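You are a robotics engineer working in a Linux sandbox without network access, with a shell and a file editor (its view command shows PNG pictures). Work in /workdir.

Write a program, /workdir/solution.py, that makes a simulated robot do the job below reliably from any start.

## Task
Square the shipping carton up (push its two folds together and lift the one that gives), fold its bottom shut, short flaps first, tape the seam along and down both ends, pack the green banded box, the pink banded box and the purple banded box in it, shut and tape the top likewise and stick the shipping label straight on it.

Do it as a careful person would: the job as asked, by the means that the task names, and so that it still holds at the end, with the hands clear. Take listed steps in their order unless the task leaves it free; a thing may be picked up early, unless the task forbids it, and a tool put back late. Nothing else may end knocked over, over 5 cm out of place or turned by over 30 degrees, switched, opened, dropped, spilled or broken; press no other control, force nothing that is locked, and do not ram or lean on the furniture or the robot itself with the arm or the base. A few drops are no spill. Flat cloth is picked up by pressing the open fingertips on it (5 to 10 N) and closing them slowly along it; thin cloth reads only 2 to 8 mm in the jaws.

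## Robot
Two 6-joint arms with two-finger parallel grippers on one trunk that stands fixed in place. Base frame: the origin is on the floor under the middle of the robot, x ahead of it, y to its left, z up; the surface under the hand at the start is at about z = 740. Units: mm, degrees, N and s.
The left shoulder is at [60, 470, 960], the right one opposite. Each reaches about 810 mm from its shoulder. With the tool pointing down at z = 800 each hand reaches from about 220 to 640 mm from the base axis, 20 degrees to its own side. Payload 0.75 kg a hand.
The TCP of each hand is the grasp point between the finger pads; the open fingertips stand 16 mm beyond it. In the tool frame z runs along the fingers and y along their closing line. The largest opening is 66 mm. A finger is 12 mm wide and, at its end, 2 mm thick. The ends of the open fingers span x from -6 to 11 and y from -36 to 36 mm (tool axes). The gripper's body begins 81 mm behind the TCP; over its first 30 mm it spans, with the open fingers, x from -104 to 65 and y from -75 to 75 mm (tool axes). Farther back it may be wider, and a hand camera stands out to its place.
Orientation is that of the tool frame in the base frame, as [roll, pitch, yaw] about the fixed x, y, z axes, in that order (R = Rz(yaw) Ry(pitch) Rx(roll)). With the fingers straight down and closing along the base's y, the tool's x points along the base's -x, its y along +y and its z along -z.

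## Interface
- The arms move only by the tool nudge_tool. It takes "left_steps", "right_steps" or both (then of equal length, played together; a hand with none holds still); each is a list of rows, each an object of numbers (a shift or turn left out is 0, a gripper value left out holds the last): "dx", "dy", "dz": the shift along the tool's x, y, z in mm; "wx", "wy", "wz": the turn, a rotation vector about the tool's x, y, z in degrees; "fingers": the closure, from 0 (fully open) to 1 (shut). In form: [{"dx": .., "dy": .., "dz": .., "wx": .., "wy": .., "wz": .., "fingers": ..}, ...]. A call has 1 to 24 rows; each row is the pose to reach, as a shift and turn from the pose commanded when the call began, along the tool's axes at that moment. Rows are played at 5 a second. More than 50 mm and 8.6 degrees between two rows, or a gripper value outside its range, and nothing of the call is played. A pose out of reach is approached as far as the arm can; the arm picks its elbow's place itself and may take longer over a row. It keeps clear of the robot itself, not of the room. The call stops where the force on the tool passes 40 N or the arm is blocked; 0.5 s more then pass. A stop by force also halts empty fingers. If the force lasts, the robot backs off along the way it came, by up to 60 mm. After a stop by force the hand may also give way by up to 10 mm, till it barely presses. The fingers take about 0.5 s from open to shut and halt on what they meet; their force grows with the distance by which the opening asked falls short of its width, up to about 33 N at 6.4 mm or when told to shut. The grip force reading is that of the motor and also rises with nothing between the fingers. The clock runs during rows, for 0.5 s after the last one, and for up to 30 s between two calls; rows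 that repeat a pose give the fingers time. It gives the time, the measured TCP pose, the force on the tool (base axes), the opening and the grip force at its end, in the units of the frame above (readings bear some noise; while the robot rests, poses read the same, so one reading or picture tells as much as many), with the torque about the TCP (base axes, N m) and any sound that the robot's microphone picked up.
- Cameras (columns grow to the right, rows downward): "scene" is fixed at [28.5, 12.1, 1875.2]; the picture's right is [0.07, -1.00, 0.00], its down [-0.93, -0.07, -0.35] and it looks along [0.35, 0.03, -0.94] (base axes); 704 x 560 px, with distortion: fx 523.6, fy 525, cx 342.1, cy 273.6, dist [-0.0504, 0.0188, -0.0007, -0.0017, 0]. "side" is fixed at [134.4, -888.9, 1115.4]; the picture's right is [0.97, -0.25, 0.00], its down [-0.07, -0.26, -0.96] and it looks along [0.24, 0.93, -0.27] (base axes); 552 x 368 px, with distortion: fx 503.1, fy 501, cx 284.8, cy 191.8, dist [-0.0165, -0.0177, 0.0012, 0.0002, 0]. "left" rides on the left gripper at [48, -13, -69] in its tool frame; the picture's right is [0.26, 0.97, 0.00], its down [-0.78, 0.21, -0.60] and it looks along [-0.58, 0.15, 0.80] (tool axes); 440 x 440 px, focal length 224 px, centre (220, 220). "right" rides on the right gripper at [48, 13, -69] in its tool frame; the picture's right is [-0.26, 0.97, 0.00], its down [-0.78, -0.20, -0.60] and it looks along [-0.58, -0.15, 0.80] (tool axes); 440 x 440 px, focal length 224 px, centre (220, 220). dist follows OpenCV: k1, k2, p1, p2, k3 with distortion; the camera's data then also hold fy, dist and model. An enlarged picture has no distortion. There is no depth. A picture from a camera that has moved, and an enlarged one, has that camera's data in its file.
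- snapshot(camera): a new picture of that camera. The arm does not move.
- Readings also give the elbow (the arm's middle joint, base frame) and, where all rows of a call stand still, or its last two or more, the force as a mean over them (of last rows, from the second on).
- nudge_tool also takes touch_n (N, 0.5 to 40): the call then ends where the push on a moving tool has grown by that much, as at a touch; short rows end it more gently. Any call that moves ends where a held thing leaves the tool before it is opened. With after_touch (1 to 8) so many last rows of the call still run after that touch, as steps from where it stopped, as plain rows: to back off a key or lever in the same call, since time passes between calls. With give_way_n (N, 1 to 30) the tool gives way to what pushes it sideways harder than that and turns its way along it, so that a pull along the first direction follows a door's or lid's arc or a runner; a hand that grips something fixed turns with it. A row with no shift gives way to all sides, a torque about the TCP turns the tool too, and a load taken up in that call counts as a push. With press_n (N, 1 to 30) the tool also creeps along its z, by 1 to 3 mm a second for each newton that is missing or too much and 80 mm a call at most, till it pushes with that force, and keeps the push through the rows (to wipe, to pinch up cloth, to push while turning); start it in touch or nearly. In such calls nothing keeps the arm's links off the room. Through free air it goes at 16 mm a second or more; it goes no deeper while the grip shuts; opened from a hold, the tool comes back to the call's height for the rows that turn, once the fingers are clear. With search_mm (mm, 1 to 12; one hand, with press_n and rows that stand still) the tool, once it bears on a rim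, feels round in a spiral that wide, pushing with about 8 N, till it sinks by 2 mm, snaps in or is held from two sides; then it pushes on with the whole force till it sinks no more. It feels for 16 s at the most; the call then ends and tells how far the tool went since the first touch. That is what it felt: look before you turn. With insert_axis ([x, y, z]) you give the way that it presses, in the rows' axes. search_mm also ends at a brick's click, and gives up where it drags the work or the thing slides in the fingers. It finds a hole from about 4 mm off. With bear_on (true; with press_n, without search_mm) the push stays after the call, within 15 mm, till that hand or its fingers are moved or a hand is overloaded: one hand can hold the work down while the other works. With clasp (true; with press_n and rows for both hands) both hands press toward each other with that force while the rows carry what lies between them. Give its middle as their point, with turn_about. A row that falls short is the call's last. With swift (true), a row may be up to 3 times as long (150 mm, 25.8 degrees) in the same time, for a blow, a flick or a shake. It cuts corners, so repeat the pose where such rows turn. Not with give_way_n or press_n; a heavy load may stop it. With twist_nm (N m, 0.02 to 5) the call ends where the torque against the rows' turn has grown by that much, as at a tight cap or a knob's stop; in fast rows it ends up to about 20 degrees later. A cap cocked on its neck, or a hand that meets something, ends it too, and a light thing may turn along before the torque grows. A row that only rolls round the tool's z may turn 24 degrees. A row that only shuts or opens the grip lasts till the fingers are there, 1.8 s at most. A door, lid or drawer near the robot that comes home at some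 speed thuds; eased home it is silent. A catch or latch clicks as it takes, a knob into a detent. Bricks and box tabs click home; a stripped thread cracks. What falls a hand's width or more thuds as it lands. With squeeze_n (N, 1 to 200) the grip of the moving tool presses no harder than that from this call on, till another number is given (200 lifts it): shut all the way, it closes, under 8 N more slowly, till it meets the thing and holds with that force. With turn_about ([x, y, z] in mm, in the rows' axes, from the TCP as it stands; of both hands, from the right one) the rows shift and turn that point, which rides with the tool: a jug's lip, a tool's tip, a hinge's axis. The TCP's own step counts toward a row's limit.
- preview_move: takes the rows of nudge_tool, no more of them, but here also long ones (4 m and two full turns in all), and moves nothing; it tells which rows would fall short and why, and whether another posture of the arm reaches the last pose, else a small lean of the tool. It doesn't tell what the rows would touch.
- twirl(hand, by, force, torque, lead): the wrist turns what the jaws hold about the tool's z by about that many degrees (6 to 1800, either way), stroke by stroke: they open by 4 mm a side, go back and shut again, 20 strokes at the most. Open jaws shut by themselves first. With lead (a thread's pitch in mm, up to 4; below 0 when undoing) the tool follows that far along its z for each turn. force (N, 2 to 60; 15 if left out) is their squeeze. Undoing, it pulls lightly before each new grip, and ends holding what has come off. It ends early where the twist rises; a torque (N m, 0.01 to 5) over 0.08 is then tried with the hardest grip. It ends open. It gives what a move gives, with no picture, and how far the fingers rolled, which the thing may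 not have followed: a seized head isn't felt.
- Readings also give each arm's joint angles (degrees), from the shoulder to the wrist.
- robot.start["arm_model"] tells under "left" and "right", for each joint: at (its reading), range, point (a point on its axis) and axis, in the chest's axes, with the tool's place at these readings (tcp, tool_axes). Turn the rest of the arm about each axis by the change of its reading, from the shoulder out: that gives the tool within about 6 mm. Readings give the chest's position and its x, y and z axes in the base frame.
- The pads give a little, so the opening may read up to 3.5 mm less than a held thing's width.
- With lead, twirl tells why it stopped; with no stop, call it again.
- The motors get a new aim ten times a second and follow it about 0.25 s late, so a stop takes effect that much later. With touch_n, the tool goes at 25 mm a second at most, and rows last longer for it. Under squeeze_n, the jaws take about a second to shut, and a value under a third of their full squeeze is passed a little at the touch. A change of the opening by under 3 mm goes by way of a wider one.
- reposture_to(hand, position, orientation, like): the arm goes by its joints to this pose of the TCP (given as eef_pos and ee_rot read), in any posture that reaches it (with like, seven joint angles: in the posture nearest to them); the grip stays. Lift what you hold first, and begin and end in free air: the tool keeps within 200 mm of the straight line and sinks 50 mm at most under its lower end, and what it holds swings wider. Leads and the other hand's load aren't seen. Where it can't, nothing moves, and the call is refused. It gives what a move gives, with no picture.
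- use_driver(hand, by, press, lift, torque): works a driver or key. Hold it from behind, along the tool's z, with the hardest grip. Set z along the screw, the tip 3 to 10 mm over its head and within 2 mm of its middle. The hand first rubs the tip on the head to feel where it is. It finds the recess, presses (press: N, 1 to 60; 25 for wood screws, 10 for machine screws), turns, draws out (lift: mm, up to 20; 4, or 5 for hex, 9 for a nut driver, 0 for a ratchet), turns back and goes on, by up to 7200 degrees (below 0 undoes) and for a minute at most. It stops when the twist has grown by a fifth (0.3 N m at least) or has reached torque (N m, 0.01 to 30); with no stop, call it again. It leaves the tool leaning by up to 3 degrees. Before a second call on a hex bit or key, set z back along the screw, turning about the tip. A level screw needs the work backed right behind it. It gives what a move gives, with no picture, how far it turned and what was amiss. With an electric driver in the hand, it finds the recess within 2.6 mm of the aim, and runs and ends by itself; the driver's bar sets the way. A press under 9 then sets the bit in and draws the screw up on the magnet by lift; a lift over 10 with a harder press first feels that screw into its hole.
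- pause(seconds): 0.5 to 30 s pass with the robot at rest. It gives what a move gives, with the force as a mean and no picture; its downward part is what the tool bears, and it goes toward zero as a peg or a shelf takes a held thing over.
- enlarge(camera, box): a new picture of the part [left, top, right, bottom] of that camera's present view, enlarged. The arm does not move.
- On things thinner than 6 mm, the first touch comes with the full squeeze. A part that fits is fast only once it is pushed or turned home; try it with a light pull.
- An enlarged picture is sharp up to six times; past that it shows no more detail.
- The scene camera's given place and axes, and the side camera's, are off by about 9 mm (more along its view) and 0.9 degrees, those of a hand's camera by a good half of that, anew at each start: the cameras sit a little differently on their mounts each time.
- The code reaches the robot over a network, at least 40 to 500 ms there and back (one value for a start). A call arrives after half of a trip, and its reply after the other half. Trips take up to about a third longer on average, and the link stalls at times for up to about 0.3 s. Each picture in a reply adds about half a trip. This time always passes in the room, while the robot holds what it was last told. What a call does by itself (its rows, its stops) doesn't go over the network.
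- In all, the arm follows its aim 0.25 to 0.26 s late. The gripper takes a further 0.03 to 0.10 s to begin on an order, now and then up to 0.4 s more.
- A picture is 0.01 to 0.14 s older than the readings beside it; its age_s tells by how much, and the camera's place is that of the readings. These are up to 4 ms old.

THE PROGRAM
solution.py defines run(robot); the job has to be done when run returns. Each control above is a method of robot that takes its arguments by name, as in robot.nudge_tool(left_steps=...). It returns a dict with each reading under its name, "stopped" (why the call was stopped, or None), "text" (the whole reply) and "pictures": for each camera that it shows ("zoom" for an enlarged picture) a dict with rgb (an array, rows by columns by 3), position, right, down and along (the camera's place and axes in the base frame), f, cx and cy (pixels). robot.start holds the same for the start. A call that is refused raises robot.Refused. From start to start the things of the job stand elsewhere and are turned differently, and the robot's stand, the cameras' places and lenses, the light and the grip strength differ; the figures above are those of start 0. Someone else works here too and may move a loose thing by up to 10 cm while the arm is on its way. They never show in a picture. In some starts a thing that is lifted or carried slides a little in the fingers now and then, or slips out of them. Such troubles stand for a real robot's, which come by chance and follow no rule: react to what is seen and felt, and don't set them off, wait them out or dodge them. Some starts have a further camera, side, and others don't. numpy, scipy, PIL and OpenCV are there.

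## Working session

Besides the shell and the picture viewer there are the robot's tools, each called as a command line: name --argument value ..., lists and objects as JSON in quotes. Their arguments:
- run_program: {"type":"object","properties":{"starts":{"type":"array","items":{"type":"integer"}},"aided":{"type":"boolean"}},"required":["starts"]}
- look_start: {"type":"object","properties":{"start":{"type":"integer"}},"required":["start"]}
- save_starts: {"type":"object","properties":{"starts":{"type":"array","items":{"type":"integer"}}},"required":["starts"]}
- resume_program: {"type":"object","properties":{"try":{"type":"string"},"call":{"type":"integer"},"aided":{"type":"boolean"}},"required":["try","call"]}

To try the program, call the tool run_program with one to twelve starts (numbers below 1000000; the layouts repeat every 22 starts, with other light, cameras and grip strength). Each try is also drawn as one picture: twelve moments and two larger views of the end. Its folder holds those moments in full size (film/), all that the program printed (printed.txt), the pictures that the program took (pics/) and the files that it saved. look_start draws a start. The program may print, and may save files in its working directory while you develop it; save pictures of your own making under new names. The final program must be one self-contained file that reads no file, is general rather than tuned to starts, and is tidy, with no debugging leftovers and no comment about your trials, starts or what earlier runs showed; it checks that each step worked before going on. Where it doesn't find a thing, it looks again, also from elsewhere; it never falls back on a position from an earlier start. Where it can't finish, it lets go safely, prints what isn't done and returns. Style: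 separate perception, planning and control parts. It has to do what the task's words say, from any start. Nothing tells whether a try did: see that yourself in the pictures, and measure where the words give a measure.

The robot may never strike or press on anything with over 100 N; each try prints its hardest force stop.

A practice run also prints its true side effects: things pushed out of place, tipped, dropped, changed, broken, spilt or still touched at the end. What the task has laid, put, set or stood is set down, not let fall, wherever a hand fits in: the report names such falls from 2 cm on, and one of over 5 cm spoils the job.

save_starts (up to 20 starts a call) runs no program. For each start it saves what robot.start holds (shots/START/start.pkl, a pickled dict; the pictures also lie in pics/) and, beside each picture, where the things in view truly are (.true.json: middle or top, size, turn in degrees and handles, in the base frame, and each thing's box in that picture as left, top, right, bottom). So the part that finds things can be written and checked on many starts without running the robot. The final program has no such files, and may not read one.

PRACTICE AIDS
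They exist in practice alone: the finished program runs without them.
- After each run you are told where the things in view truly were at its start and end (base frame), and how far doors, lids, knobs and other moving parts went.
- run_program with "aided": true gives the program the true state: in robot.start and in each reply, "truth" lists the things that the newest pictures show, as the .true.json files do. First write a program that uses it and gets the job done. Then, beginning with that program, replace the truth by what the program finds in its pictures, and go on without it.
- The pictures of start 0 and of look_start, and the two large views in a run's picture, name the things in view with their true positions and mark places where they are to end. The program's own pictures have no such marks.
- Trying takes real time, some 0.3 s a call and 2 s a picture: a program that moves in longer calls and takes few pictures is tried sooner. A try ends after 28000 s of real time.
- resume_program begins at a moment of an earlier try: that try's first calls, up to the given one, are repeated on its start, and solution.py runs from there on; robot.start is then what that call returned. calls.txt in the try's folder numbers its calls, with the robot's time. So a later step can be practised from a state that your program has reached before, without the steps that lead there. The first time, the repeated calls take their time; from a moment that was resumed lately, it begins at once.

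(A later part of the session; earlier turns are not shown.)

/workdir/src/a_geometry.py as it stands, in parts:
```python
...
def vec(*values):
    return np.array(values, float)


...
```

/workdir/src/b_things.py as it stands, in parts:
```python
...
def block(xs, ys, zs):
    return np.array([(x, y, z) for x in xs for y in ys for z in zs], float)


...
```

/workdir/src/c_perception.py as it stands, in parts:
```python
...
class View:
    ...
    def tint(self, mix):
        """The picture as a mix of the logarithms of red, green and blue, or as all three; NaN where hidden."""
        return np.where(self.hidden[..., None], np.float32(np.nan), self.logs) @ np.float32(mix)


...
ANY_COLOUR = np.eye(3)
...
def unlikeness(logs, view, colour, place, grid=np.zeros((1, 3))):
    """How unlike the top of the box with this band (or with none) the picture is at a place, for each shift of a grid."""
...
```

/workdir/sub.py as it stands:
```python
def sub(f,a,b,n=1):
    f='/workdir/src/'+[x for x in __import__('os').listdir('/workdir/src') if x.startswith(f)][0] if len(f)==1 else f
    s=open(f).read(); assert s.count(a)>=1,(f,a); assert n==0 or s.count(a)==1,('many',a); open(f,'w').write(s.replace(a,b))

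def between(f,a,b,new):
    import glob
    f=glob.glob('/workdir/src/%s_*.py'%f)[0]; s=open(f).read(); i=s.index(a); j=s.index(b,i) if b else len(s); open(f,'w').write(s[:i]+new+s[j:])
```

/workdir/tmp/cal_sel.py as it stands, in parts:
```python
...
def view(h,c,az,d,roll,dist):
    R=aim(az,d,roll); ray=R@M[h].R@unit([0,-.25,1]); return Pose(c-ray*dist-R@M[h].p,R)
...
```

```bash
cd /workdir && sed -n 420,810p src/f_job.py; cat tmp/pk.py
```

```text
        for roll, width, side_force in ((48, 66, 0), (62, 54, 5), (68, 44, 5), (70, 34, 4)):
            motion.move(left=on_left_flap(pose, 98, 13, 0, roll, width, side_force), step=6, turn=5, free=False)
        near = on_near_flap(pose, 45, gap=25)
        motion.move(right=[on_right_flap(pose, 94, gap=3), on_right_flap(pose, 94, gap=30).shifted(along * -90),
                           pose @ tip_at((-160, 60, 140), aim(0, 62)), near.shifted(along * -70), near], step=20, free=False)
        motion.move(right=on_near_flap(pose, 58, 4), step=6, free=False)
        loose = on_left_flap(pose, 96, 0, 2, 70, 60)
        back = loose.shifted(loose.pose.R @ Z * -45)
        motion.move(left=[on_left_flap(pose, 96, 0, 0, 70, 34), Stop(on_left_flap(pose, 96, 0, 0, 70, 46).pose)],
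                    step=8, free=False)
        motion.move(left=[on_left_flap(pose, 96, 0, 0, 70, 48), loose, back, back.shifted(along * 60)], step=8, free=False)
        motion.move(right=[on_near_flap(pose, *step) for step in ((65, 4.5), (75, 4.5), (90, 4.5), (90, 12))],
                    step=8, free=False)
        far = on_far_flap(pose, 0, gap=25)
        motion.move(left=[far.shifted(along * 150), far])
        motion.settle(["left"], 2)
        motion.move(left=[on_far_flap(pose, angle, 4.5) for angle in range(0, 91, 15)], step=8, free=False)
        self.crease_longs(pose, 10)

    # -- Taping
    def seal(self):
        """Tape the upper end's seam, and put the gun back."""
        if not self.taped:
            self.bring(TAPING_PLACE, 13, 17)
            self.take_gun()
            self.tape()
            self.taped = True
            self.leave_seam()
            self.put_gun_back()
        if gun_astray(self.find_gun(170), self.gun_home):
            self.take_gun()
            self.put_gun_back()
            if gun_astray(self.find_gun(170), self.gun_home):
                raise Trouble("the tape gun is not back in its place")
        self.rest()
        gap = self.tape_has_gap()
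        self.gun_home, self.taped = None, False
        if gap:
            raise Trouble("the tape has a gap")

    def tape_has_gap(self):
        pose = self.find_carton()
        bare = [bare_on_lid(self.eyes.scene(pose.p, 170), pose)]
        self.motion.travel(0, **viewing_ends(pose))
        bare += [bare_on_end(self.eyes.hand(hand), pose, SIDE[hand]) for hand in HANDS]
        self.rest()
        return any(bare)

    def find_gun(self, height):
        return self.home_in("right", "gun", lambda place: Stop((gun_frame(place) @ GUN_GRIP).shifted(Z * height), 0.3))

    def take_gun(self):
        motion, arm = self.motion, self.right
        self.find_gun(170)
        gun = gun_frame(self.find_gun(80))
        if self.gun_home is None:
            self.gun_home = self.things["gun"]
        motion.move(right=(gun @ GUN_GRIP).shifted(Z * 50))
        motion.settle(["right"])
        motion.move(right=gun @ GUN_GRIP, step=10)
        width = motion.grip("right", 1)
        log('>> gun width', width, motion.reply['right_grip_force'])
        if not 16 < width < 28:
            motion.grip("right", 0.2)
            raise Trouble("the tape gun's handle was missed")
        self.gun_grip = Pose(gun.inverse() @ arm.pose.p * (1, 0, 1) + Y * GUN_GRIP.p[1], GUN_GRIP.R)
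        gun = arm.pose @ self.gun_grip.inverse()
        pivot, air = raising_gun(gun_frame((*gun.p[:2], heading(gun.R[:, 0]))), self.gun_grip)
        arm.load, arm.load_at = 2.0, np.zeros(3)
        motion.move(right=pivot, step=12, turn=4, free=False)
        arm.load, arm.load_at = GUN_WEIGHT, self.gun_grip.inverse() @ GUN_CENTRE
        motion.move(right=air, step=15, turn=5)

    def put_gun_back(self):
        motion, arm = self.motion, self.right
        if self.gun_grip is None or arm.width < 12:
            arm.load, self.gun_grip = 0.0, None
            return
        if self.face is not None:
            raise Trouble("the tape gun is still at the carton")
        pivot, air = raising_gun(gun_frame(self.gun_home), self.gun_grip, 4)
        motion.move(right=[air, pivot[-1].shifted(Z * 8)], step=15, turn=5)
        motion.settle(["right"], 3)
        arm.load, arm.load_at = 2.0, np.zeros(3)
        motion.move(right=pivot[::-1], step=12, turn=4, free=False)
        arm.load, self.gun_grip, self.things["gun"] = 0.0, None, self.gun_home
        motion.move(right=[pivot[0].shifted(Z * -2)] * 2, free=False)
        motion.grip("right", 0.2)
        motion.move(right=[pivot[0].shifted(Z * 40), pivot[0].shifted(Z * 150)], step=15)

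    def roll(self, *stops, step=5):
        self.motion.move(right=list(stops), step=step, turn=4, free=False)
        if self.right.width < 12:
            raise Trouble("the tape gun slipped out of the fingers")

    def check_gun(self):
        """Measure how the gun has turned and slid between the pads, and take that into the grip."""
        gun = self.right.pose @ self.gun_grip.inverse()
        seen = locate_held_gun(self.eyes.scene(gun.p, 190), gun)
        log('>> gun aside', nudged(Pose(), seen.numbers) @ ROLLER - ROLLER, seen.numbers[4], '%.2f %.2f' % (seen.in_sight, seen.fitting))
        if seen.sure(0.4, 0.5):
            turned = Pose().turned(rot_y(seen.numbers[4]), self.gun_grip.p)
            along, _, aside = nudged(Pose(), seen.numbers) @ ROLLER - turned @ ROLLER
            slide = vec(along * (abs(along) > 8), 0, aside)         # less than that along it is better found by touch
            self.gun_grip = turned.shifted(slide).inverse() @ self.gun_grip

    def hover(self, face, along):
        """Hold the roller just off a face; at the ends the gun is in plain view."""
        self.roll(face.roller(along, 15))
        if face.side:
            self.check_gun()
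            face.grip = self.gun_grip
            self.roll(face.roller(along, 15))
        self.motion.settle(["right"], 2.5, 3)

    def lay_tape(self, face, start, end, out=None):
        """Roll along a face till the tape is heard to take, again harder and a little aside if need be.

        Gives how far out the face was met; `out` is given where the roller is on the face already.
        """
        motion, first, self.face = self.motion, len(self.motion.sounds), face
        for again, (force, aside) in enumerate(zip(face.forces, (0, -5, 10))):
            face.aside += aside
            if out is None:
                self.hover(face, start)
                out = 0.0
            out += motion.bear(2 if face.side else 1, right=face.roller(start, out, force))["right"] @ face.normal
            if face.side > 0:
                self.roll(face.roller(start - 22, out, force), step=3)
            if out < -18 or self.right.error[2] > 20:       # it went past the rim, or is caught on it
                log('>> NOTE missed', face.side, out, self.right.error)
                start, left_at = start + np.copysign(10 if face.side else 5, end - start), start
            else:
                for along in (end,) if face.side > 0 else np.linspace(start, end, 4)[1:]:
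                    face.steer(self.right.error)
                    self.roll(face.roller(along, out, force, True), step=3 if face.side else 5)
                left_at, rips = end, motion.sounds[first:].count("rip")
                log('>> tape', face.side, end, 'out %.0f' % out, self.right.error @ face.pose.R, self.right.width, ''.join(s[0] for s in motion.sounds[first:]))
                if rips >= 2 or (rips and again and not face.side):
                    return out
            self.roll(face.roller(left_at, 15))
            out = None
            if face.side > 0:
                self.check_carton()
        raise Trouble("the tape does not take")

    def hold_down(self, stop):
        """Press the left hand on the lid; gives how much higher than the stop it was met."""
        shift = self.motion.bear(left=stop)["left"]
        self.motion.move(left=stop.shifted(shift - Z * 1.5), free=False)    # after a move upward the push would ebb
        return shift[2]

    def tape(self):
        """Roll the tape up one end, along the seam and down the other end while the left hand holds the flaps down."""
        motion, pose = self.motion, self.find_carton()
        if apart(self.place, TAPING_PLACE) > 35:
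            raise Trouble("the carton has moved")

        def gun_at(*where, **aside):
            return rolling(pose, self.gun_grip, *where, **aside)
        motion.move(right=gun_at(-195, 80, -10, y=60), step=15, turn=5)
        self.face = Face(pose, self.gun_grip, -1)
        motion.travel(left=astride_seam(pose, 95))
        pose = self.check_carton()
        motion.settle(["left"], 2)
        motion.move(left=[astride_seam(pose, 32, 3), astride_seam(pose, 3, 8)], step=8, free=False)
        top = self.hold_down(astride_seam(pose, 0, 17))
        log('>> top', top)
        if top > 15:
            raise Trouble("the flaps do not lie flat")
        first = Face(pose, self.gun_grip, -1)
        motion.move(right=[gun_at(-165, 40, -30), first.roller(13, 15)], step=15, turn=5)
        self.lay_tape(first, 13, 58)
        lid, last = Face(pose, self.gun_grip, 0), Face(pose, self.gun_grip, 1)
        self.roll(first.roller(62, 2), gun_at(-136, 83, -45), step=4)
        motion.move(right=lid.roller(-104, 12), step=4, turn=4)
        motion.settle(["right"], 4, 2)
        log('>> over lid', self.right.error @ pose.R)
        out = motion.bear(1, right=lid.roller(-104, 2, lid.forces[0]))["right"][2] + 2
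        out = self.lay_tape(lid, -104, -55, out)
        self.carton = Carton(SHUT, self.carton.lower)
        motion.move(left=[astride_seam(pose, top), astride_seam(pose, 40), beside_seam(pose, 31)], free=False)
        self.hold_down(beside_seam(pose, top, 16))
        for start, end in ((-55, 0), (0, 56), (56, 112)):
            out = self.lay_tape(lid, start, end, out)
        self.roll(lid.roller(116, out + 2), gun_at(126, ON_TOP + out + 4, 45), gun_at(146, ON_TOP + out, 62),
                  last.roller(62, 15))
        self.lay_tape(last, 49, 8)

    def leave_seam(self):
        """Lift the gun off the carton, which snaps the tape, and then the left hand."""
        motion, face = self.motion, self.face
        if face is None or self.right.width < 12:
            return
        pose = face.pose
        off = swung(Stop(self.right.goal.shifted(face.normal * 24 + Z * 8), at=self.gun_grip.inverse() @ ROLLER))
        x = (pose.inverse() @ (off.pose @ off.at))[0]
        self.roll(off, swung(rolling(pose, self.gun_grip, x, 120, np.interp(x, (-160, 160), (-20, 30))), 530), step=10)
        motion.move(right=rolling(pose, self.gun_grip, min(x, -60), 120, -3))
        motion.move(left=[self.left.pose, self.left.pose.shifted(Z * 70)], free=False)
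        motion.travel(left=REST["left"])
        motion.move(right=rolling(pose, self.gun_grip, -195, 120, -10, 40), step=15, turn=5)
        self.face = None

    # -- Packing
    def pack(self, colour):
        if colour in self.things:
            self.bring(PACKING_PLACE, 26)
            self.take_box(colour)
            self.lower_box(SLOTS[colour])
            del self.things[colour]
            self.motion.travel(left=REST["left"])
        pose = self.find_carton()
        if not box_stands_at(self.eyes.scene(pose.p, 220), colour, pose @ slot_frame(SLOTS[colour], 15)):
            raise Trouble("the %s does not stand in the carton" % TITLES[colour])

    def take_box(self, colour):
        motion, arm = self.motion, self.left
        place = self.home_in("left", colour, lambda place: Stop(over_box(place, 70), 0))
        grasp = box_grasp(box_frame(place))
        motion.move(left=grasp.shifted((Z - grasp.R @ Y * grasp.R[2, 1]) * 35))
        motion.settle(["left"])
        motion.move(left=grasp, step=8)
        motion.settle(["left"], 2, 1)
        width = motion.grip("left", 1)
        log('>> box width', width, motion.reply['left_grip_force'])
        if not 48 < width < 60:
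            motion.grip("left", 0)
            raise Trouble("the %s was missed" % TITLES[colour])
        self.held_box, self.way_back = (colour, BOX_GRIP), []
        arm.load, arm.load_at = BOX_WEIGHT, BOX_GRIP.inverse() @ (Z * BOX[2] / 2)
        motion.move(left=[over_box(place, 20), over_box(place, 135)], step=20, free=False)

    def haul(self, *poses, **options):
        """Carry the box along these poses, and note them as the way back."""
        self.motion.move(left=list(poses), **options)
        self.way_back += poses

    def check_box(self):
        """Measure how the box sits in the fingers now; tells if that is about how it was taken."""
        colour, grip = self.held_box
        seen = locate_held_box(self.eyes.hand("left"), self.left.pose, grip)
        log('>> held', seen.numbers, '%.2f %.2f' % (seen.in_sight, seen.fitting))
        if self.left.width < 45:
            raise Trouble("the %s slipped out of the fingers" % TITLES[colour])
        if seen.sure(0.25, 0.6):
            self.held_box = colour, slid(grip, seen.numbers)
        return seen.sure(0.25, 0.52)

    def lower_box(self, slot):
        """Take the box past the flaps into its slot, looking at it on the way."""
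        motion, arm, pose = self.motion, self.left, self.find_carton()
        if apart(self.place, PACKING_PLACE) > 36:
            raise Trouble("the carton has moved")

        def at(*where, **how):
            return in_slot(pose, self.held_box[1], slot, *where, **how)
        self.haul(Pose(OVER_THE_TABLE, at(0).R), at(224, 15, 12, 0), turn=8)
        pose = self.check_carton()
        if not self.check_box():
            raise Trouble("the box sits askew in the fingers")
        motion.move(left=at(222, 15, 12, 0))
        motion.settle(["left"], 2)
        self.haul(at(190, 15, 12, 0), at(185, 15, -6, 0), at(178, 0, -6, 0), step=8, turn=4, free=False)
        for height, tilt in ((135, 10), (85, 15), (12, 15)):
            self.check_box()
            motion.move(left=at(height, tilt=tilt), step=12, free=False)
            log('>> down', height, arm.error)
            if arm.error[2] > 10:
                raise Trouble("the box catches on the carton")
            self.way_back.append(arm.goal)
        self.check_box()
        self.release_box(at(-3))
        back = arm.goal.shifted(arm.goal.R @ Z * -30)
        motion.move(left=[back, back.shifted(Z * 120)], step=12)

    def release_box(self, pose):
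        self.left.load = 0.0
        self.motion.move(left=[pose] * 2, step=5, free=False)
        self.motion.grip("left", 0)
        self.held_box = None

    def put_box_back(self):
        motion, arm = self.motion, self.left
        if self.held_box is None or arm.width < 45:
            arm.load, self.held_box = 0.0, None
            return
        while self.way_back:
            motion.move(left=self.way_back[-1], step=12, turn=5, free=False)
            self.way_back.pop()
        place = self.things[self.held_box[0]]
        motion.move(left=over_box(place, 135), step=12, turn=5)
        self.check_box()
        grasp = box_grasp(box_frame(place)) @ BOX_GRIP.inverse() @ self.held_box[1]
        motion.move(left=grasp.shifted(Z * 15), step=15)
        self.release_box(grasp.shifted(Z * -3))
        motion.move(left=over_box(place, 70), step=12)

    # -- Labelling
    def label(self):
        if "label" in self.things:
            if not self.holds_label:
                self.bring(TAPING_PLACE, 35)
                self.take_label()
            self.stick_label()
        spot = self.find_carton() @ LABEL_PLACE
        wanted = vec(*spot.p[:2], heading(spot.R[:, 0]))
        seen = locate(self.eyes.scene(spot.p, 150), standing_on(spot.p[2], LABEL_FACE), wanted, (20, 20, 10), 42, 24, BLUE)
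        log('>> label', spot.inverse() @ vec(*seen.numbers[:2], spot.p[2]), seen.numbers[2] - wanted[2], '%.2f %.2f' % (seen.in_sight, seen.fitting))
        if not seen.sure(fitting=0.45):                     # glare on the tape hides part of its edge
            raise Trouble("the label is not on the carton")
        if abs(seen.numbers[2] - wanted[2]) > 5:
            raise Trouble("the label sits askew")

    def take_label(self):
        motion, above = self.motion, tip_at((-20, 0, 90), aim(0, 70, 90))
        label = label_frame(self.home_in("right", "label", lambda place: Stop(label_frame(place) @ above, 0.45)))
        pinch = pinching(label, PINCH, 0, 34, 36).pose
        before = pinch.shifted(label.R @ vec(-26, 0, 9))
        motion.travel(right=before.shifted(label.R @ vec(20, 0, 70)))
        motion.move(right=before)
        motion.settle(["right"])
        motion.move(right=pinch, step=8)
        motion.settle(["right"])
        motion.grip("right", 1)
        motion.move(right=[pinch.shifted(Z * 35), pinch.shifted(vec(-20, 0, 100))], step=6, free=False)
        self.holds_label = True
        motion.travel(right=tip_at((450, -380, 1010), aim(14, 65, 90)))

    def check_label(self):
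        """Measure how the label sits in the fingers, unless the arm hides it."""
        frame = self.right.pose @ pinching(Pose(), PINCH, 0, 0, 0).pose.inverse()
        seen = locate_held_label(self.eyes.scene(frame.p, 130), frame)
        log('>> label held', seen.numbers, '%.2f %.2f' % (seen.in_sight, seen.fitting))
        if seen.sure(0.4):
            return seen.numbers[:3]
        if seen.in_sight > 0.6:
            self.holds_label = False
            raise Trouble("the label is not in the fingers")
        return np.zeros(3)

    def stick_label(self):
        """Lay the label's free end down first, dab it, let go and dab the rest."""
        motion, slide = self.motion, np.zeros(3)

        def dab(x):
            motion.move(left=dabbing(spot, x, 12), step=10, free=False)
            motion.bear(left=dabbing(spot, x, 0, 6))

        def lift(x):
            motion.move(left=[dabbing(spot, x, 0), dabbing(spot, x, 12)], step=8, free=False)
        motion.move(right=tip_at((450, -250, 1000), aim(80, 55, 90)), turn=8)
        for height in (110, 85):
            spot = self.find_carton() @ LABEL_PLACE
            motion.move(right=pinching(spot, -9, height, 32, 0, slide), turn=8)
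            slide = self.check_label()
        motion.move(right=pinching(spot, -9, 82, 32, 0, slide))
        motion.settle(["right"])
        laying = ((-8, 58, 32), (-19, 42, 30), (-31, 22, 27), (-36, 8, 25))
        motion.move(right=[pinching(spot, *stop, 0, slide) for stop in laying], step=5, free=False)
        motion.travel(left=dabbing(spot, 44, 50))
        dab(44)
        lift(44)
        dab(11)
        del self.things["label"]
        motion.move(right=[pinching(spot, -36, 12, 25, 8, slide), pinching(spot, -36, 16, 25, 16, slide)],
                    step=3, free=False)
        motion.move(right=pinching(spot, -89, 16, 25, 16, slide), step=4, free=False)
        motion.move(right=pinching(spot, -89, 30, 35, 16, slide).shifted(vec(0, -90, 70)))
        lift(11)
        for x in (-16, -44):
            dab(x)
            lift(x)
        motion.move(left=dabbing(spot, -44, 70))
        self.rest()


def run(robot):
    job = Job(robot)
    steps = job.steps()
    for index, (words, step) in enumerate(steps):
        setback = job.persist(step)
        if setback:
            print("Stopped while %s: %s." % (words, setback))
            print("Not done: %s." % "; ".join(words for words, _ in steps[index:]))
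            return
    print("The carton is packed, taped and labelled.")
exec(open('tmp/hb.py').read())
np.set_printoptions(precision=2,suppress=True,linewidth=170)
L=[]; import off; off.log=lambda *a:L.append(a)
rows=[];ims=[]
for lf in sorted(glob.glob('runs/06[7-9]*/log.txt')+glob.glob('runs/07*/log.txt')+glob.glob('runs/08[01]*/log.txt')):
    D=os.path.dirname(lf)
    for f in sorted(glob.glob(D+'/view_*.pkl')):
        d=pickle.load(open(f,'rb'))
        if d['kind']=='scene' and d['stage'] in SLOTS and d['args'][1]==220:
            d=load(f); c=d['stage']; T=d['T']; k=[k for k in T if c in k]
            if not k: continue
            t=T[k[0]]; fr=level(t['centre'][0],t['centre'][1],747,t['yaw'])
            ok=box_stands_at(d['view'],c,fr); w=L[-1][2].split(); b,p=float(w[3]),float(w[5]); rows.append((list(SLOTS).index(c),b,p,b/p))
            if b/p>.7 or not ok: print(d['name'],c,L[-1][1:]); ims.append(draw(d,standing_on(747,BOX_TOP)(L[-1][1]+vec(*fr.p[:2],heading(fr.R[:,0])))))
A=np.array(rows)
for i in range(3): print(i,(A[:,0]==i).sum(),np.percentile(A[A[:,0]==i,1:],[0,5,50,95,100],axis=0).T)
if ims: show(ims[:8],4)
p=raw('runs/082_start205/pics/364_zoom'); v=View(p,camera_pose(p))
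for dx in (-10,0,10): print(box_stands_at(v,'pink',level(400+dx,173,747,-2)),L[-1][1:])
```

```bash
cd /workdir && cat tmp/hb.py && cat > tmp/e1.py <<'E'
from sub import sub
sub('c','''def unlikeness(logs, view, colour, place, grid=np.zeros((1, 3))):
    """How unlike the top of the box with this band (or with none) the picture is at a place, for each shift of a grid."""
    spots = block((-67, -35, -23, 0, 23, 35, 67), (-22, 22), (0,))
''','''def unlikeness(logs, view, colour, place, grid=np.zeros((1, 3)), spots=RIM_SPOTS):
    """How unlike the top of the box with this band (or with none) the picture is at a place, for each shift of a grid."""
''')
sub('c','''BAND_TONES = {"green": vec(-0.78, -0.18, -0.15), "pink": vec(0.1, -0.05, 0.37), "purple": vec(-0.56, -0.59, 0.09)}
''','''BAND_TONES = {"green": vec(-0.78, -0.18, -0.15), "pink": vec(0.1, -0.05, 0.37), "purple": vec(-0.56, -0.59, 0.09)}
RIM_SPOTS = block((-67, -35, -23, 0, 23, 35, 67), (-22, 22), (0,))      # where a box's top is sampled
INNER_SPOTS = block((-44, -37, -20, 0, 20, 37, 44), (-8, 0, 8), (0,))   # and where, if flaps may hide its rim
''')
sub('c','''    banded, plain = (unlikeness(view.tint(ANY_COLOUR), view, band, seen.numbers)[0] for band in (colour, None))
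''','''    logs = view.tint(ANY_COLOUR)
    banded, plain = (unlikeness(logs, view, band, seen.numbers, spots=INNER_SPOTS)[0] for band in (colour, None))
''')
E
PYTHONPATH=. python3 tmp/e1.py; cat off.py | head -30; time python3 tmp/pk.py
```

```text
import sys; sys.path.insert(0,'/workdir')
from off import *
import json
np.set_printoptions(precision=1,suppress=True)
log=lambda *a:None
def raw(f):
    j=json.load(open(f+'.json')); j['rgb']=cv2.imread(f+'.png')[...,::-1].copy(); return j
MOUNT=Pose((48,-13,-69),Rotation.from_matrix(np.c_[[0.26,0.97,0],[-0.78,0.21,-0.6],[-0.58,0.15,0.8]]).as_matrix())
def hv(f,mount,width=54):
    p=raw(f); v=View(p,mount); v.hide(hand_solids(width)[:2],8); return p,v
def mount_from(f):
    p,v=hv(f,MOUNT)
    s=refine(v,lambda x:placed(nudged(Pose(),x).inverse()@BOX_GRIP.inverse(),BOX_TOP),np.zeros(6),(8,8,8,.5,.5,.5),ANY_COLOUR,(12,8,6,4,2,1.5))
    return nudged(Pose(),s.numbers)@MOUNT,s
import re
def pink_pics(D):
    fs=sorted(glob.glob(D+'pics/*.png')); names=[os.path.basename(f)[:-4] for f in fs]
    idx=[i for i,n in enumerate(names) if n.endswith('left') and int(n.split('_')[0])>290]
    # runs of >=5 consecutive left pictures
    runs=[];cur=[]
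    for i in idx:
        if cur and i==cur[-1]+1: cur.append(i)
        else:
            if len(cur)>=5: runs.append(cur)
            cur=[i]
    if len(cur)>=5: runs.append(cur)
    return [[D+'pics/'+names[i] for i in r] for r in runs]
# offline access to the views saved by runs
import glob,os,sys
os.chdir('/workdir')
exec(''.join(open(f).read() for f in sorted(glob.glob('/workdir/src/[a-y]_*.py')))+open('/workdir/exp/dbg.py').read())
log=print
def load(f):
    d=pickle.load(open(f,'rb')); d['pic']['rgb']=cv2.imdecode(d['pic']['rgb'],1); v=View(d['pic'],Pose(*d['cam'])); v.hidden=cv2.imdecode(d['hidden'],0); d['view']=v; d['name']=f.split('/')[-2][:3]+'_'+f.split('/')[-2][9:]+'#'+f[-7:-4]; return d
def views(pat,stage=None,kind=None):
    D=[load(f) for f in sorted(glob.glob('runs/%s/view_*.pkl'%pat))]
    return [d for d in D if (not stage or d['stage'] in stage.split()) and (not kind or d['kind']==kind)]
def draw(d,solids=None,h=360,text=''):
    v=d['view']; im=d['pic']['rgb'][...,::-1].copy(); im[v.hidden>0]=im[v.hidden>0]//2+np.uint8([60,0,0]); s=h/im.shape[0]; im=cv2.resize(im,None,fx=s,fy=s,interpolation=cv2.INTER_AREA if s<1 else cv2.INTER_CUBIC)
    if solids is not None:
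        o=Outline(v,solids)
        for u in v.project(o.points(np.vstack(solids))): cv2.circle(im,tuple((((u+.5)*s-.5)*8).clip(-1e5,1e5).round().astype(int).tolist()),7,(0,255,255),-1,16,3)
    cv2.putText(im,d['name']+' '+text,(3,14),0,.45,(255,255,0)); return im
def show(ims,cols):
    from mont import mont
    cv2.imwrite('tmp/v.png',mont(ims,cols))
def shots_of(pat):
    D=views(pat,'calibrate'); sc=[d for d in D if d['kind']=='scene'][-1]; H=[d for d in D if d['kind']=='hand']
    return sc,H,[HandShot(d['args'][0],d['view'],d['arms'][d['args'][0]][0],Pose(*d['mounts'][d['args'][0]])) for d in H]
067_56#361 green (array([ 11.61, -13.63,  -0.11]), '0.15 0.53 band 0.55 plain 0.55')
0 69 [[0.02 0.02 0.03 0.03 0.55]
 [0.21 0.22 0.31 0.38 0.55]
 [0.05 0.06 0.09 0.14 1.  ]]
1 68 [[0.02 0.02 0.02 0.02 0.02]
 [0.09 0.09 0.1  0.1  0.11]
 [0.18 0.2  0.2  0.22 0.22]]
2 67 [[0.01 0.02 0.02 0.02 0.02]
 [0.17 0.17 0.21 0.27 0.29]
 [0.03 0.07 0.09 0.12 0.12]]
False (array([-21.28,  -4.48,  -0.14]), '1.00 0.57 band 0.21 plain 0.15')
False (array([12.36, -5.63, -1.96]), '1.00 0.58 band 0.17 plain 0.04')
False (array([ 2.41, -5.6 , -1.93]), '1.00 0.59 band 0.17 plain 0.04')
real	0m9.002s
user	0m7.131s
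sys	0m1.338s
```

View /workdir/tmp/v.png

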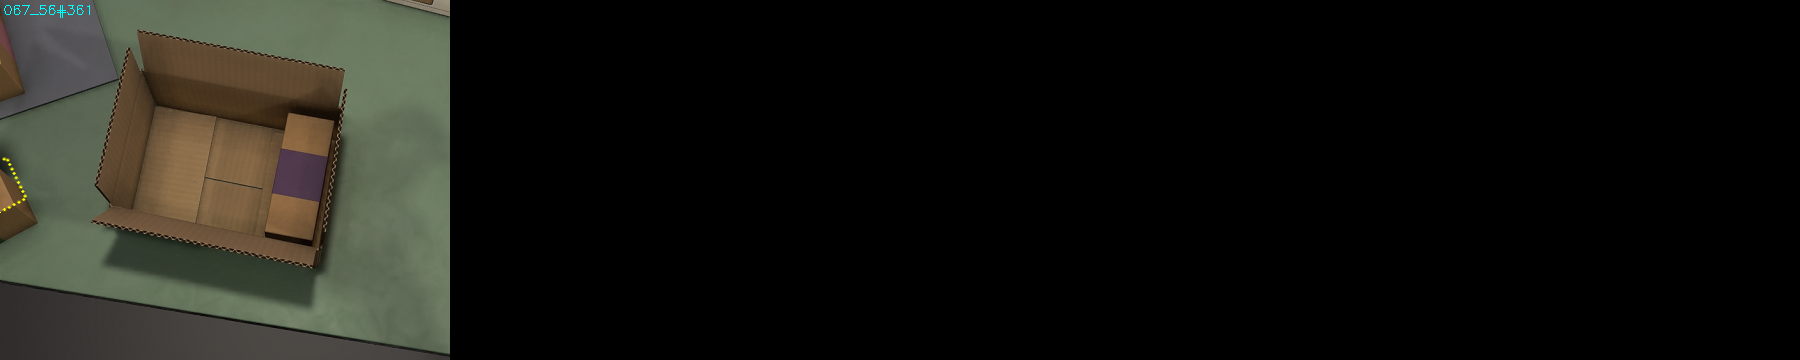

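```bash
cd /workdir && cat exp/dbg.py; ls exp; cat exp/c1.py; cat sm.sh lg.sh
```

```text
# ---- debugging aids (never in the final program)
import pickle, json, time, base64, io
np.set_printoptions(precision=1, suppress=True, linewidth=250)
_L = []
def log(*a):
    if not _L: _L.append(open('log.txt', 'w', buffering=1))
    print(*a, file=_L[0])
class Spy:
    def __init__(s, robot):
        s.r = robot; s.start = robot.start; s.Refused = robot.Refused; s.T = {}; s.fresh = set(); s.n = 0; s.pic=None
        s.cams = dict(robot.start.get('pictures', {})); s.note(robot.start)
    def note(s, r):
        if r.get('pictures'): s.fresh=set()
        for x in r.get('truth') or []:
            n = x['name'].replace('shipping ', '').replace('carton ', ''); s.T[n] = x; s.fresh.add(n)
        for k, c in r.get('pictures', {}).items(): s.cams[k] = s.pic = c
        return r
    def __getattr__(s, k):
        f = getattr(s.r, k)
        def g(**kw):
            s.n += 1
            return s.note(f(**kw))
        return g
_play = Motion.play
def play(self, rows, free):
    want = {h: rows[h][-1].pose for h in rows}
    ok = _play(self, rows, free)
    for h in rows:
        a = self.arms[h]; t = want[h] @ vec(0, 0, TIP)
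        log('  #%d t%.0f %s tip' % (self.robot.n, self.reply['time'], h[0]), *t.round().astype(int), 'err', *(a.tip - t).round(1), 'r%.1f' % a.pose.gap(want[h])[1], 'F', *a.force.round().astype(int), 'w%.1f' % a.width, 'q', *a.angles.round().astype(int))
    extra = [l[:170] for l in self.reply['text'].split('\n') if not l.startswith(('time', 'left_', 'right_', 'chest', 'right joints', 'left joints', 'truth', 'stops so far'))]
    if extra: log('     !!' if ok and 'heard' in extra[0] else '>>   !! #%d'%self.robot.n, extra)
    return ok
Motion.play = play
def true_box(T):
    th=[v['now'] if 'back' not in k else 180-v['now'] for k,v in T.items() if k.endswith('wall')]; th=np.mean(th) if th else 90
    u=vec(-cos(th),sin(th),0); A=vec(120,0,0)-82.5*u; B=A-[240,0,0]
    W={'front':((A+B)/2,-Y),'back':((A+B)/2+165*u,Y),'left':(A+82.5*u,vec(sin(th),cos(th),0)),'right':(B+82.5*u,-vec(sin(th),cos(th),0))}
    a,b=[],[]
    for w,(c,n) in W.items():
        k='carton' if w=='front' else w+' wall'
        if k in T: a.append(c+1.75*n); b.append(T[k]['centre'])
        for e,s in (('top',1),('bottom',-1)):
            k='%s %s flap'%(w,e)
            if k in T:
                f=T[k]['now']; h=64.5 if w in('front','back') else 60.7
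                a.append(c+s*h*Z+42*(s*Z*cos(f)-n*sin(f))+1.75*n); b.append(T[k]['centre'])
    if len(a)<4: return None,th
    a,b=np.array(a),np.array(b); R=Rotation.align_vectors(b-b.mean(0),a-a.mean(0))[0].as_matrix(); return Pose(b.mean(0)-R@a.mean(0),R),th
def tell(r):
    T={k:r.T[k] for k in r.fresh}; K,th=true_box(T); o=[]
    if K is not None: o+=[K.p,'az %.1f'%heading(K.R[:,0]),'up',(K.R[:,2]*100).round().astype(int),'th %.0f'%th,' '.join('%s=%.0f'%(k[:2]+k.split()[1][0].upper(),v['now']) for k,v in sorted(T.items(),key=lambda kv:kv[0].split()[1:2]+[kv[0]]) if 'flap' in k and abs(v['now'])>2)]
    return o
def _keep(f):
    def g(self,*a):
        v=f(self,*a); r=self.motion.robot; p=dict(r.pic); p['rgb']=cv2.imencode('.png',p['rgb'])[1]
        pickle.dump(dict(stage=NOW[0],kind=f.__name__,args=a,pic=p,cam=(v.camera.p,v.camera.R),hidden=cv2.imencode('.png',v.hidden)[1],T={k:r.T[k] for k in r.fresh},
            arms={h:(x.angles,x.offset,x.width,x.pose.p,x.pose.R) for h,x in self.motion.arms.items()},mounts={h:(x.p,x.R) for h,x in self.mounts.items()}),open('view_%03d.pkl'%r.n,'wb'))
        if f.__name__=='scene' and r.fresh: log('>>     #%d true'%r.n,*tell(r))
        return v
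    return g
Eyes.scene=_keep(Eyes.scene); Eyes.hand=_keep(Eyes.hand); NOW=['']
class Pk(pickle.Pickler):
    def persistent_id(s,o):
        if isinstance(o,Spy): return ('spy',0)
        if isinstance(o,View): return ('View',dict(o.__dict__,logs=None,hidden=o.hidden.shape))
        if not isinstance(o,type) and type(o).__name__ in globals() and globals()[type(o).__name__] is type(o) and type(o) is not Rotation: return (type(o).__name__,o.__dict__)
def dumps(o):
    b=io.BytesIO(); Pk(b).dump(o); return base64.b64encode(b.getvalue()).decode()
class Unp(pickle.Unpickler):
    def persistent_load(s,i):
        o=object.__new__(globals()[i[0]]); o.__dict__.update(i[1])
        if i[0]=='View': o.hidden=np.zeros(o.hidden,np.uint8)
        return o
def restore(r):
    name,n,arms,eyes,rest=min((Unp(io.BytesIO(base64.b64decode(c))).load() for c in RESUME),key=lambda c:sum(np.abs(c[2][h]['reading'].p-r.start[h+'_eef_pos']).sum() for h in HANDS)); r.n=n
    job=object.__new__(Job); m=job.motion=Motion(r); job.left,job.right=m.left,m.right; job.eyes=object.__new__(Eyes); job.eyes.motion=m
    job.eyes.__dict__.update(eyes); job.__dict__.update(rest)
    if job.carton.roll: job.carton=SLEEVE
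    for h in HANDS: m.arms[h].__dict__.update(arms[h])
    return job,name
def last(job):
    pose=job.find_carton(); job.eyes.scene(pose.p,170)
    job.motion.travel(left=pose@tip_at((160,20,70),aim(190,60))); job.eyes.hand("left"); job.rest()
    job.motion.travel(right=pose@tip_at((-170,30,90),aim(-40,70))); job.eyes.hand("right"); job.rest()
def stages(job): return dict(zip(ALL.split(),[s for _,s in job.steps()]+[lambda:last(job)]))
def run(robot):
    r=Spy(robot); todo=(STAGES or ALL).split()
    if RESUME: job,name=restore(r); todo=todo[todo.index(name)+1:]
    else: job=Job(r)
    for f in todo:
        log('>> ====',f,'#%d'%r.n,'t%.0f'%job.motion.reply['time']); NOW[0]=f
        e=job.persist(stages(job).get(f) or (lambda:globals()[f](job)),TRIES)
        if e: log('>> TROUBLE',e); print('TROUBLE in',f,e); break
        open('ck_%s.txt'%f,'w').write('%d %s'%(r.n,dumps((f,r.n,{h:a.__dict__ for h,a in job.motion.arms.items()},{k:v for k,v in job.eyes.__dict__.items() if k!='motion'},{k:v for k,v in job.__dict__.items() if k not in('motion','eyes','left','right')}))))
ALL='calibrate stock square stand bottom seal flip green pink purple top seal2 label last'
STAGES=''; TRIES=5
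b1.py
c1.py
collect.py
dbg.py
g1.py
g2.py
p1.py
p2.py
watch.py
import inspect
def carry2(self, target, force, lift, creep):
        motion = self.motion
        pose = self.close_on(lambda pose: [carrying(pose, out=38, lift=55), carrying(pose, out=22)])
        beyond = creep * (target[2] - self.place[2])        # it turns a little less than the hands do
        self.place = np.r_[target, self.place[3]]
        end = self.carton.pose(self.place) @ Pose(R=rot_z(beyond))
        motion.together([carrying(pose), carrying(pose, force)], step=5, free=False)
        motion.together([carrying(pose.toward(end, t), force, lift=lift) for t in np.linspace(0, 1, 5)],
                        step=10, turn=4, free=False)
        lags = np.zeros((2, 3))
        for _ in range(3):                                  # the soft arms trail where the carton rubs on the table
            errors = ([arm.error for arm in motion.arms.values()] + lags) @ np.outer(end.R[:, 1], end.R[:, 1])
            if np.abs(errors).max() < 4:
                break
            lags -= errors
            motion.together([shifted(carrying(end, force, lift=lift), *lags)], step=4, free=False)
        log('>> loaded', self.left.force, self.right.force, self.left.error, self.right.error); self.eyes.scene(end.p,250)
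        motion.together([shifted(carrying(end, force, lift=-3), *lags), carrying(end, lift=-3)], step=4, free=False)
        motion.together([carrying(end, out=25)], step=8, free=False)
        motion.together([carrying(end, out=38, lift=55)])
        self.rest()
def c1(job):
    job.find_carton()
    for tgt,a in ((TAPING_PLACE,(9,4,.09)),(TAPING_PLACE,(13,4,.09)),(vec(361,-15,142),(13,4,.09)),(TAPING_PLACE,(13,10,.09)),(vec(361,-15,142),(13,10,.09)),(TAPING_PLACE,(16,10,.09)),
                  (PACKING_PLACE,(13,4,.09)),(TAPING_PLACE,(13,4,.09)),(PACKING_PLACE,(13,10,.05)),(TAPING_PLACE,(13,10,.05))):
        log('>> ---',tgt,a); carry2(job,tgt,*a); job.find_carton(); log('>> RESULT',a,job.place[:3]-tgt,'%.0f'%apart(job.place,tgt))
#!/bin/bash
# sm.sh run-glob : compact summary
for d in runs/$1; do echo "-- $d"; grep ">>" $d/log.txt | sed 's/^>> *//; s/np.float64//g; s/\(\.[0-9][0-9]\)[0-9]\{3,\}/\1/g; s/  */ /g; s/\[ /[/g' | awk '/^====/{st=$2; next} /TROUBLE|SETBACK|!!|NOTE|^label|^packed|rise .*(18|20) /{printf "%s: %s\n", st, substr($0,1,110)}' | grep -v "${2:-XXXX}"; done
#!/bin/bash
# lg.sh run-glob [from-pattern] [to-pattern] [all] : key lines (or all) of runs' logs
for d in runs/$1; do echo "-- $d"; sed -n "/${2:-====}/,/${3:-XXXX}/p" $d/log.txt | grep "${4:->>}" | sed 's/^>> *//; s/ q .*//; s/ w6[56]\..//; s/np.float64//g; s/\(\.[0-9]\)[0-9]\{3,\}/\1/g; s/  */ /g' | cut -c1-170; done
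```

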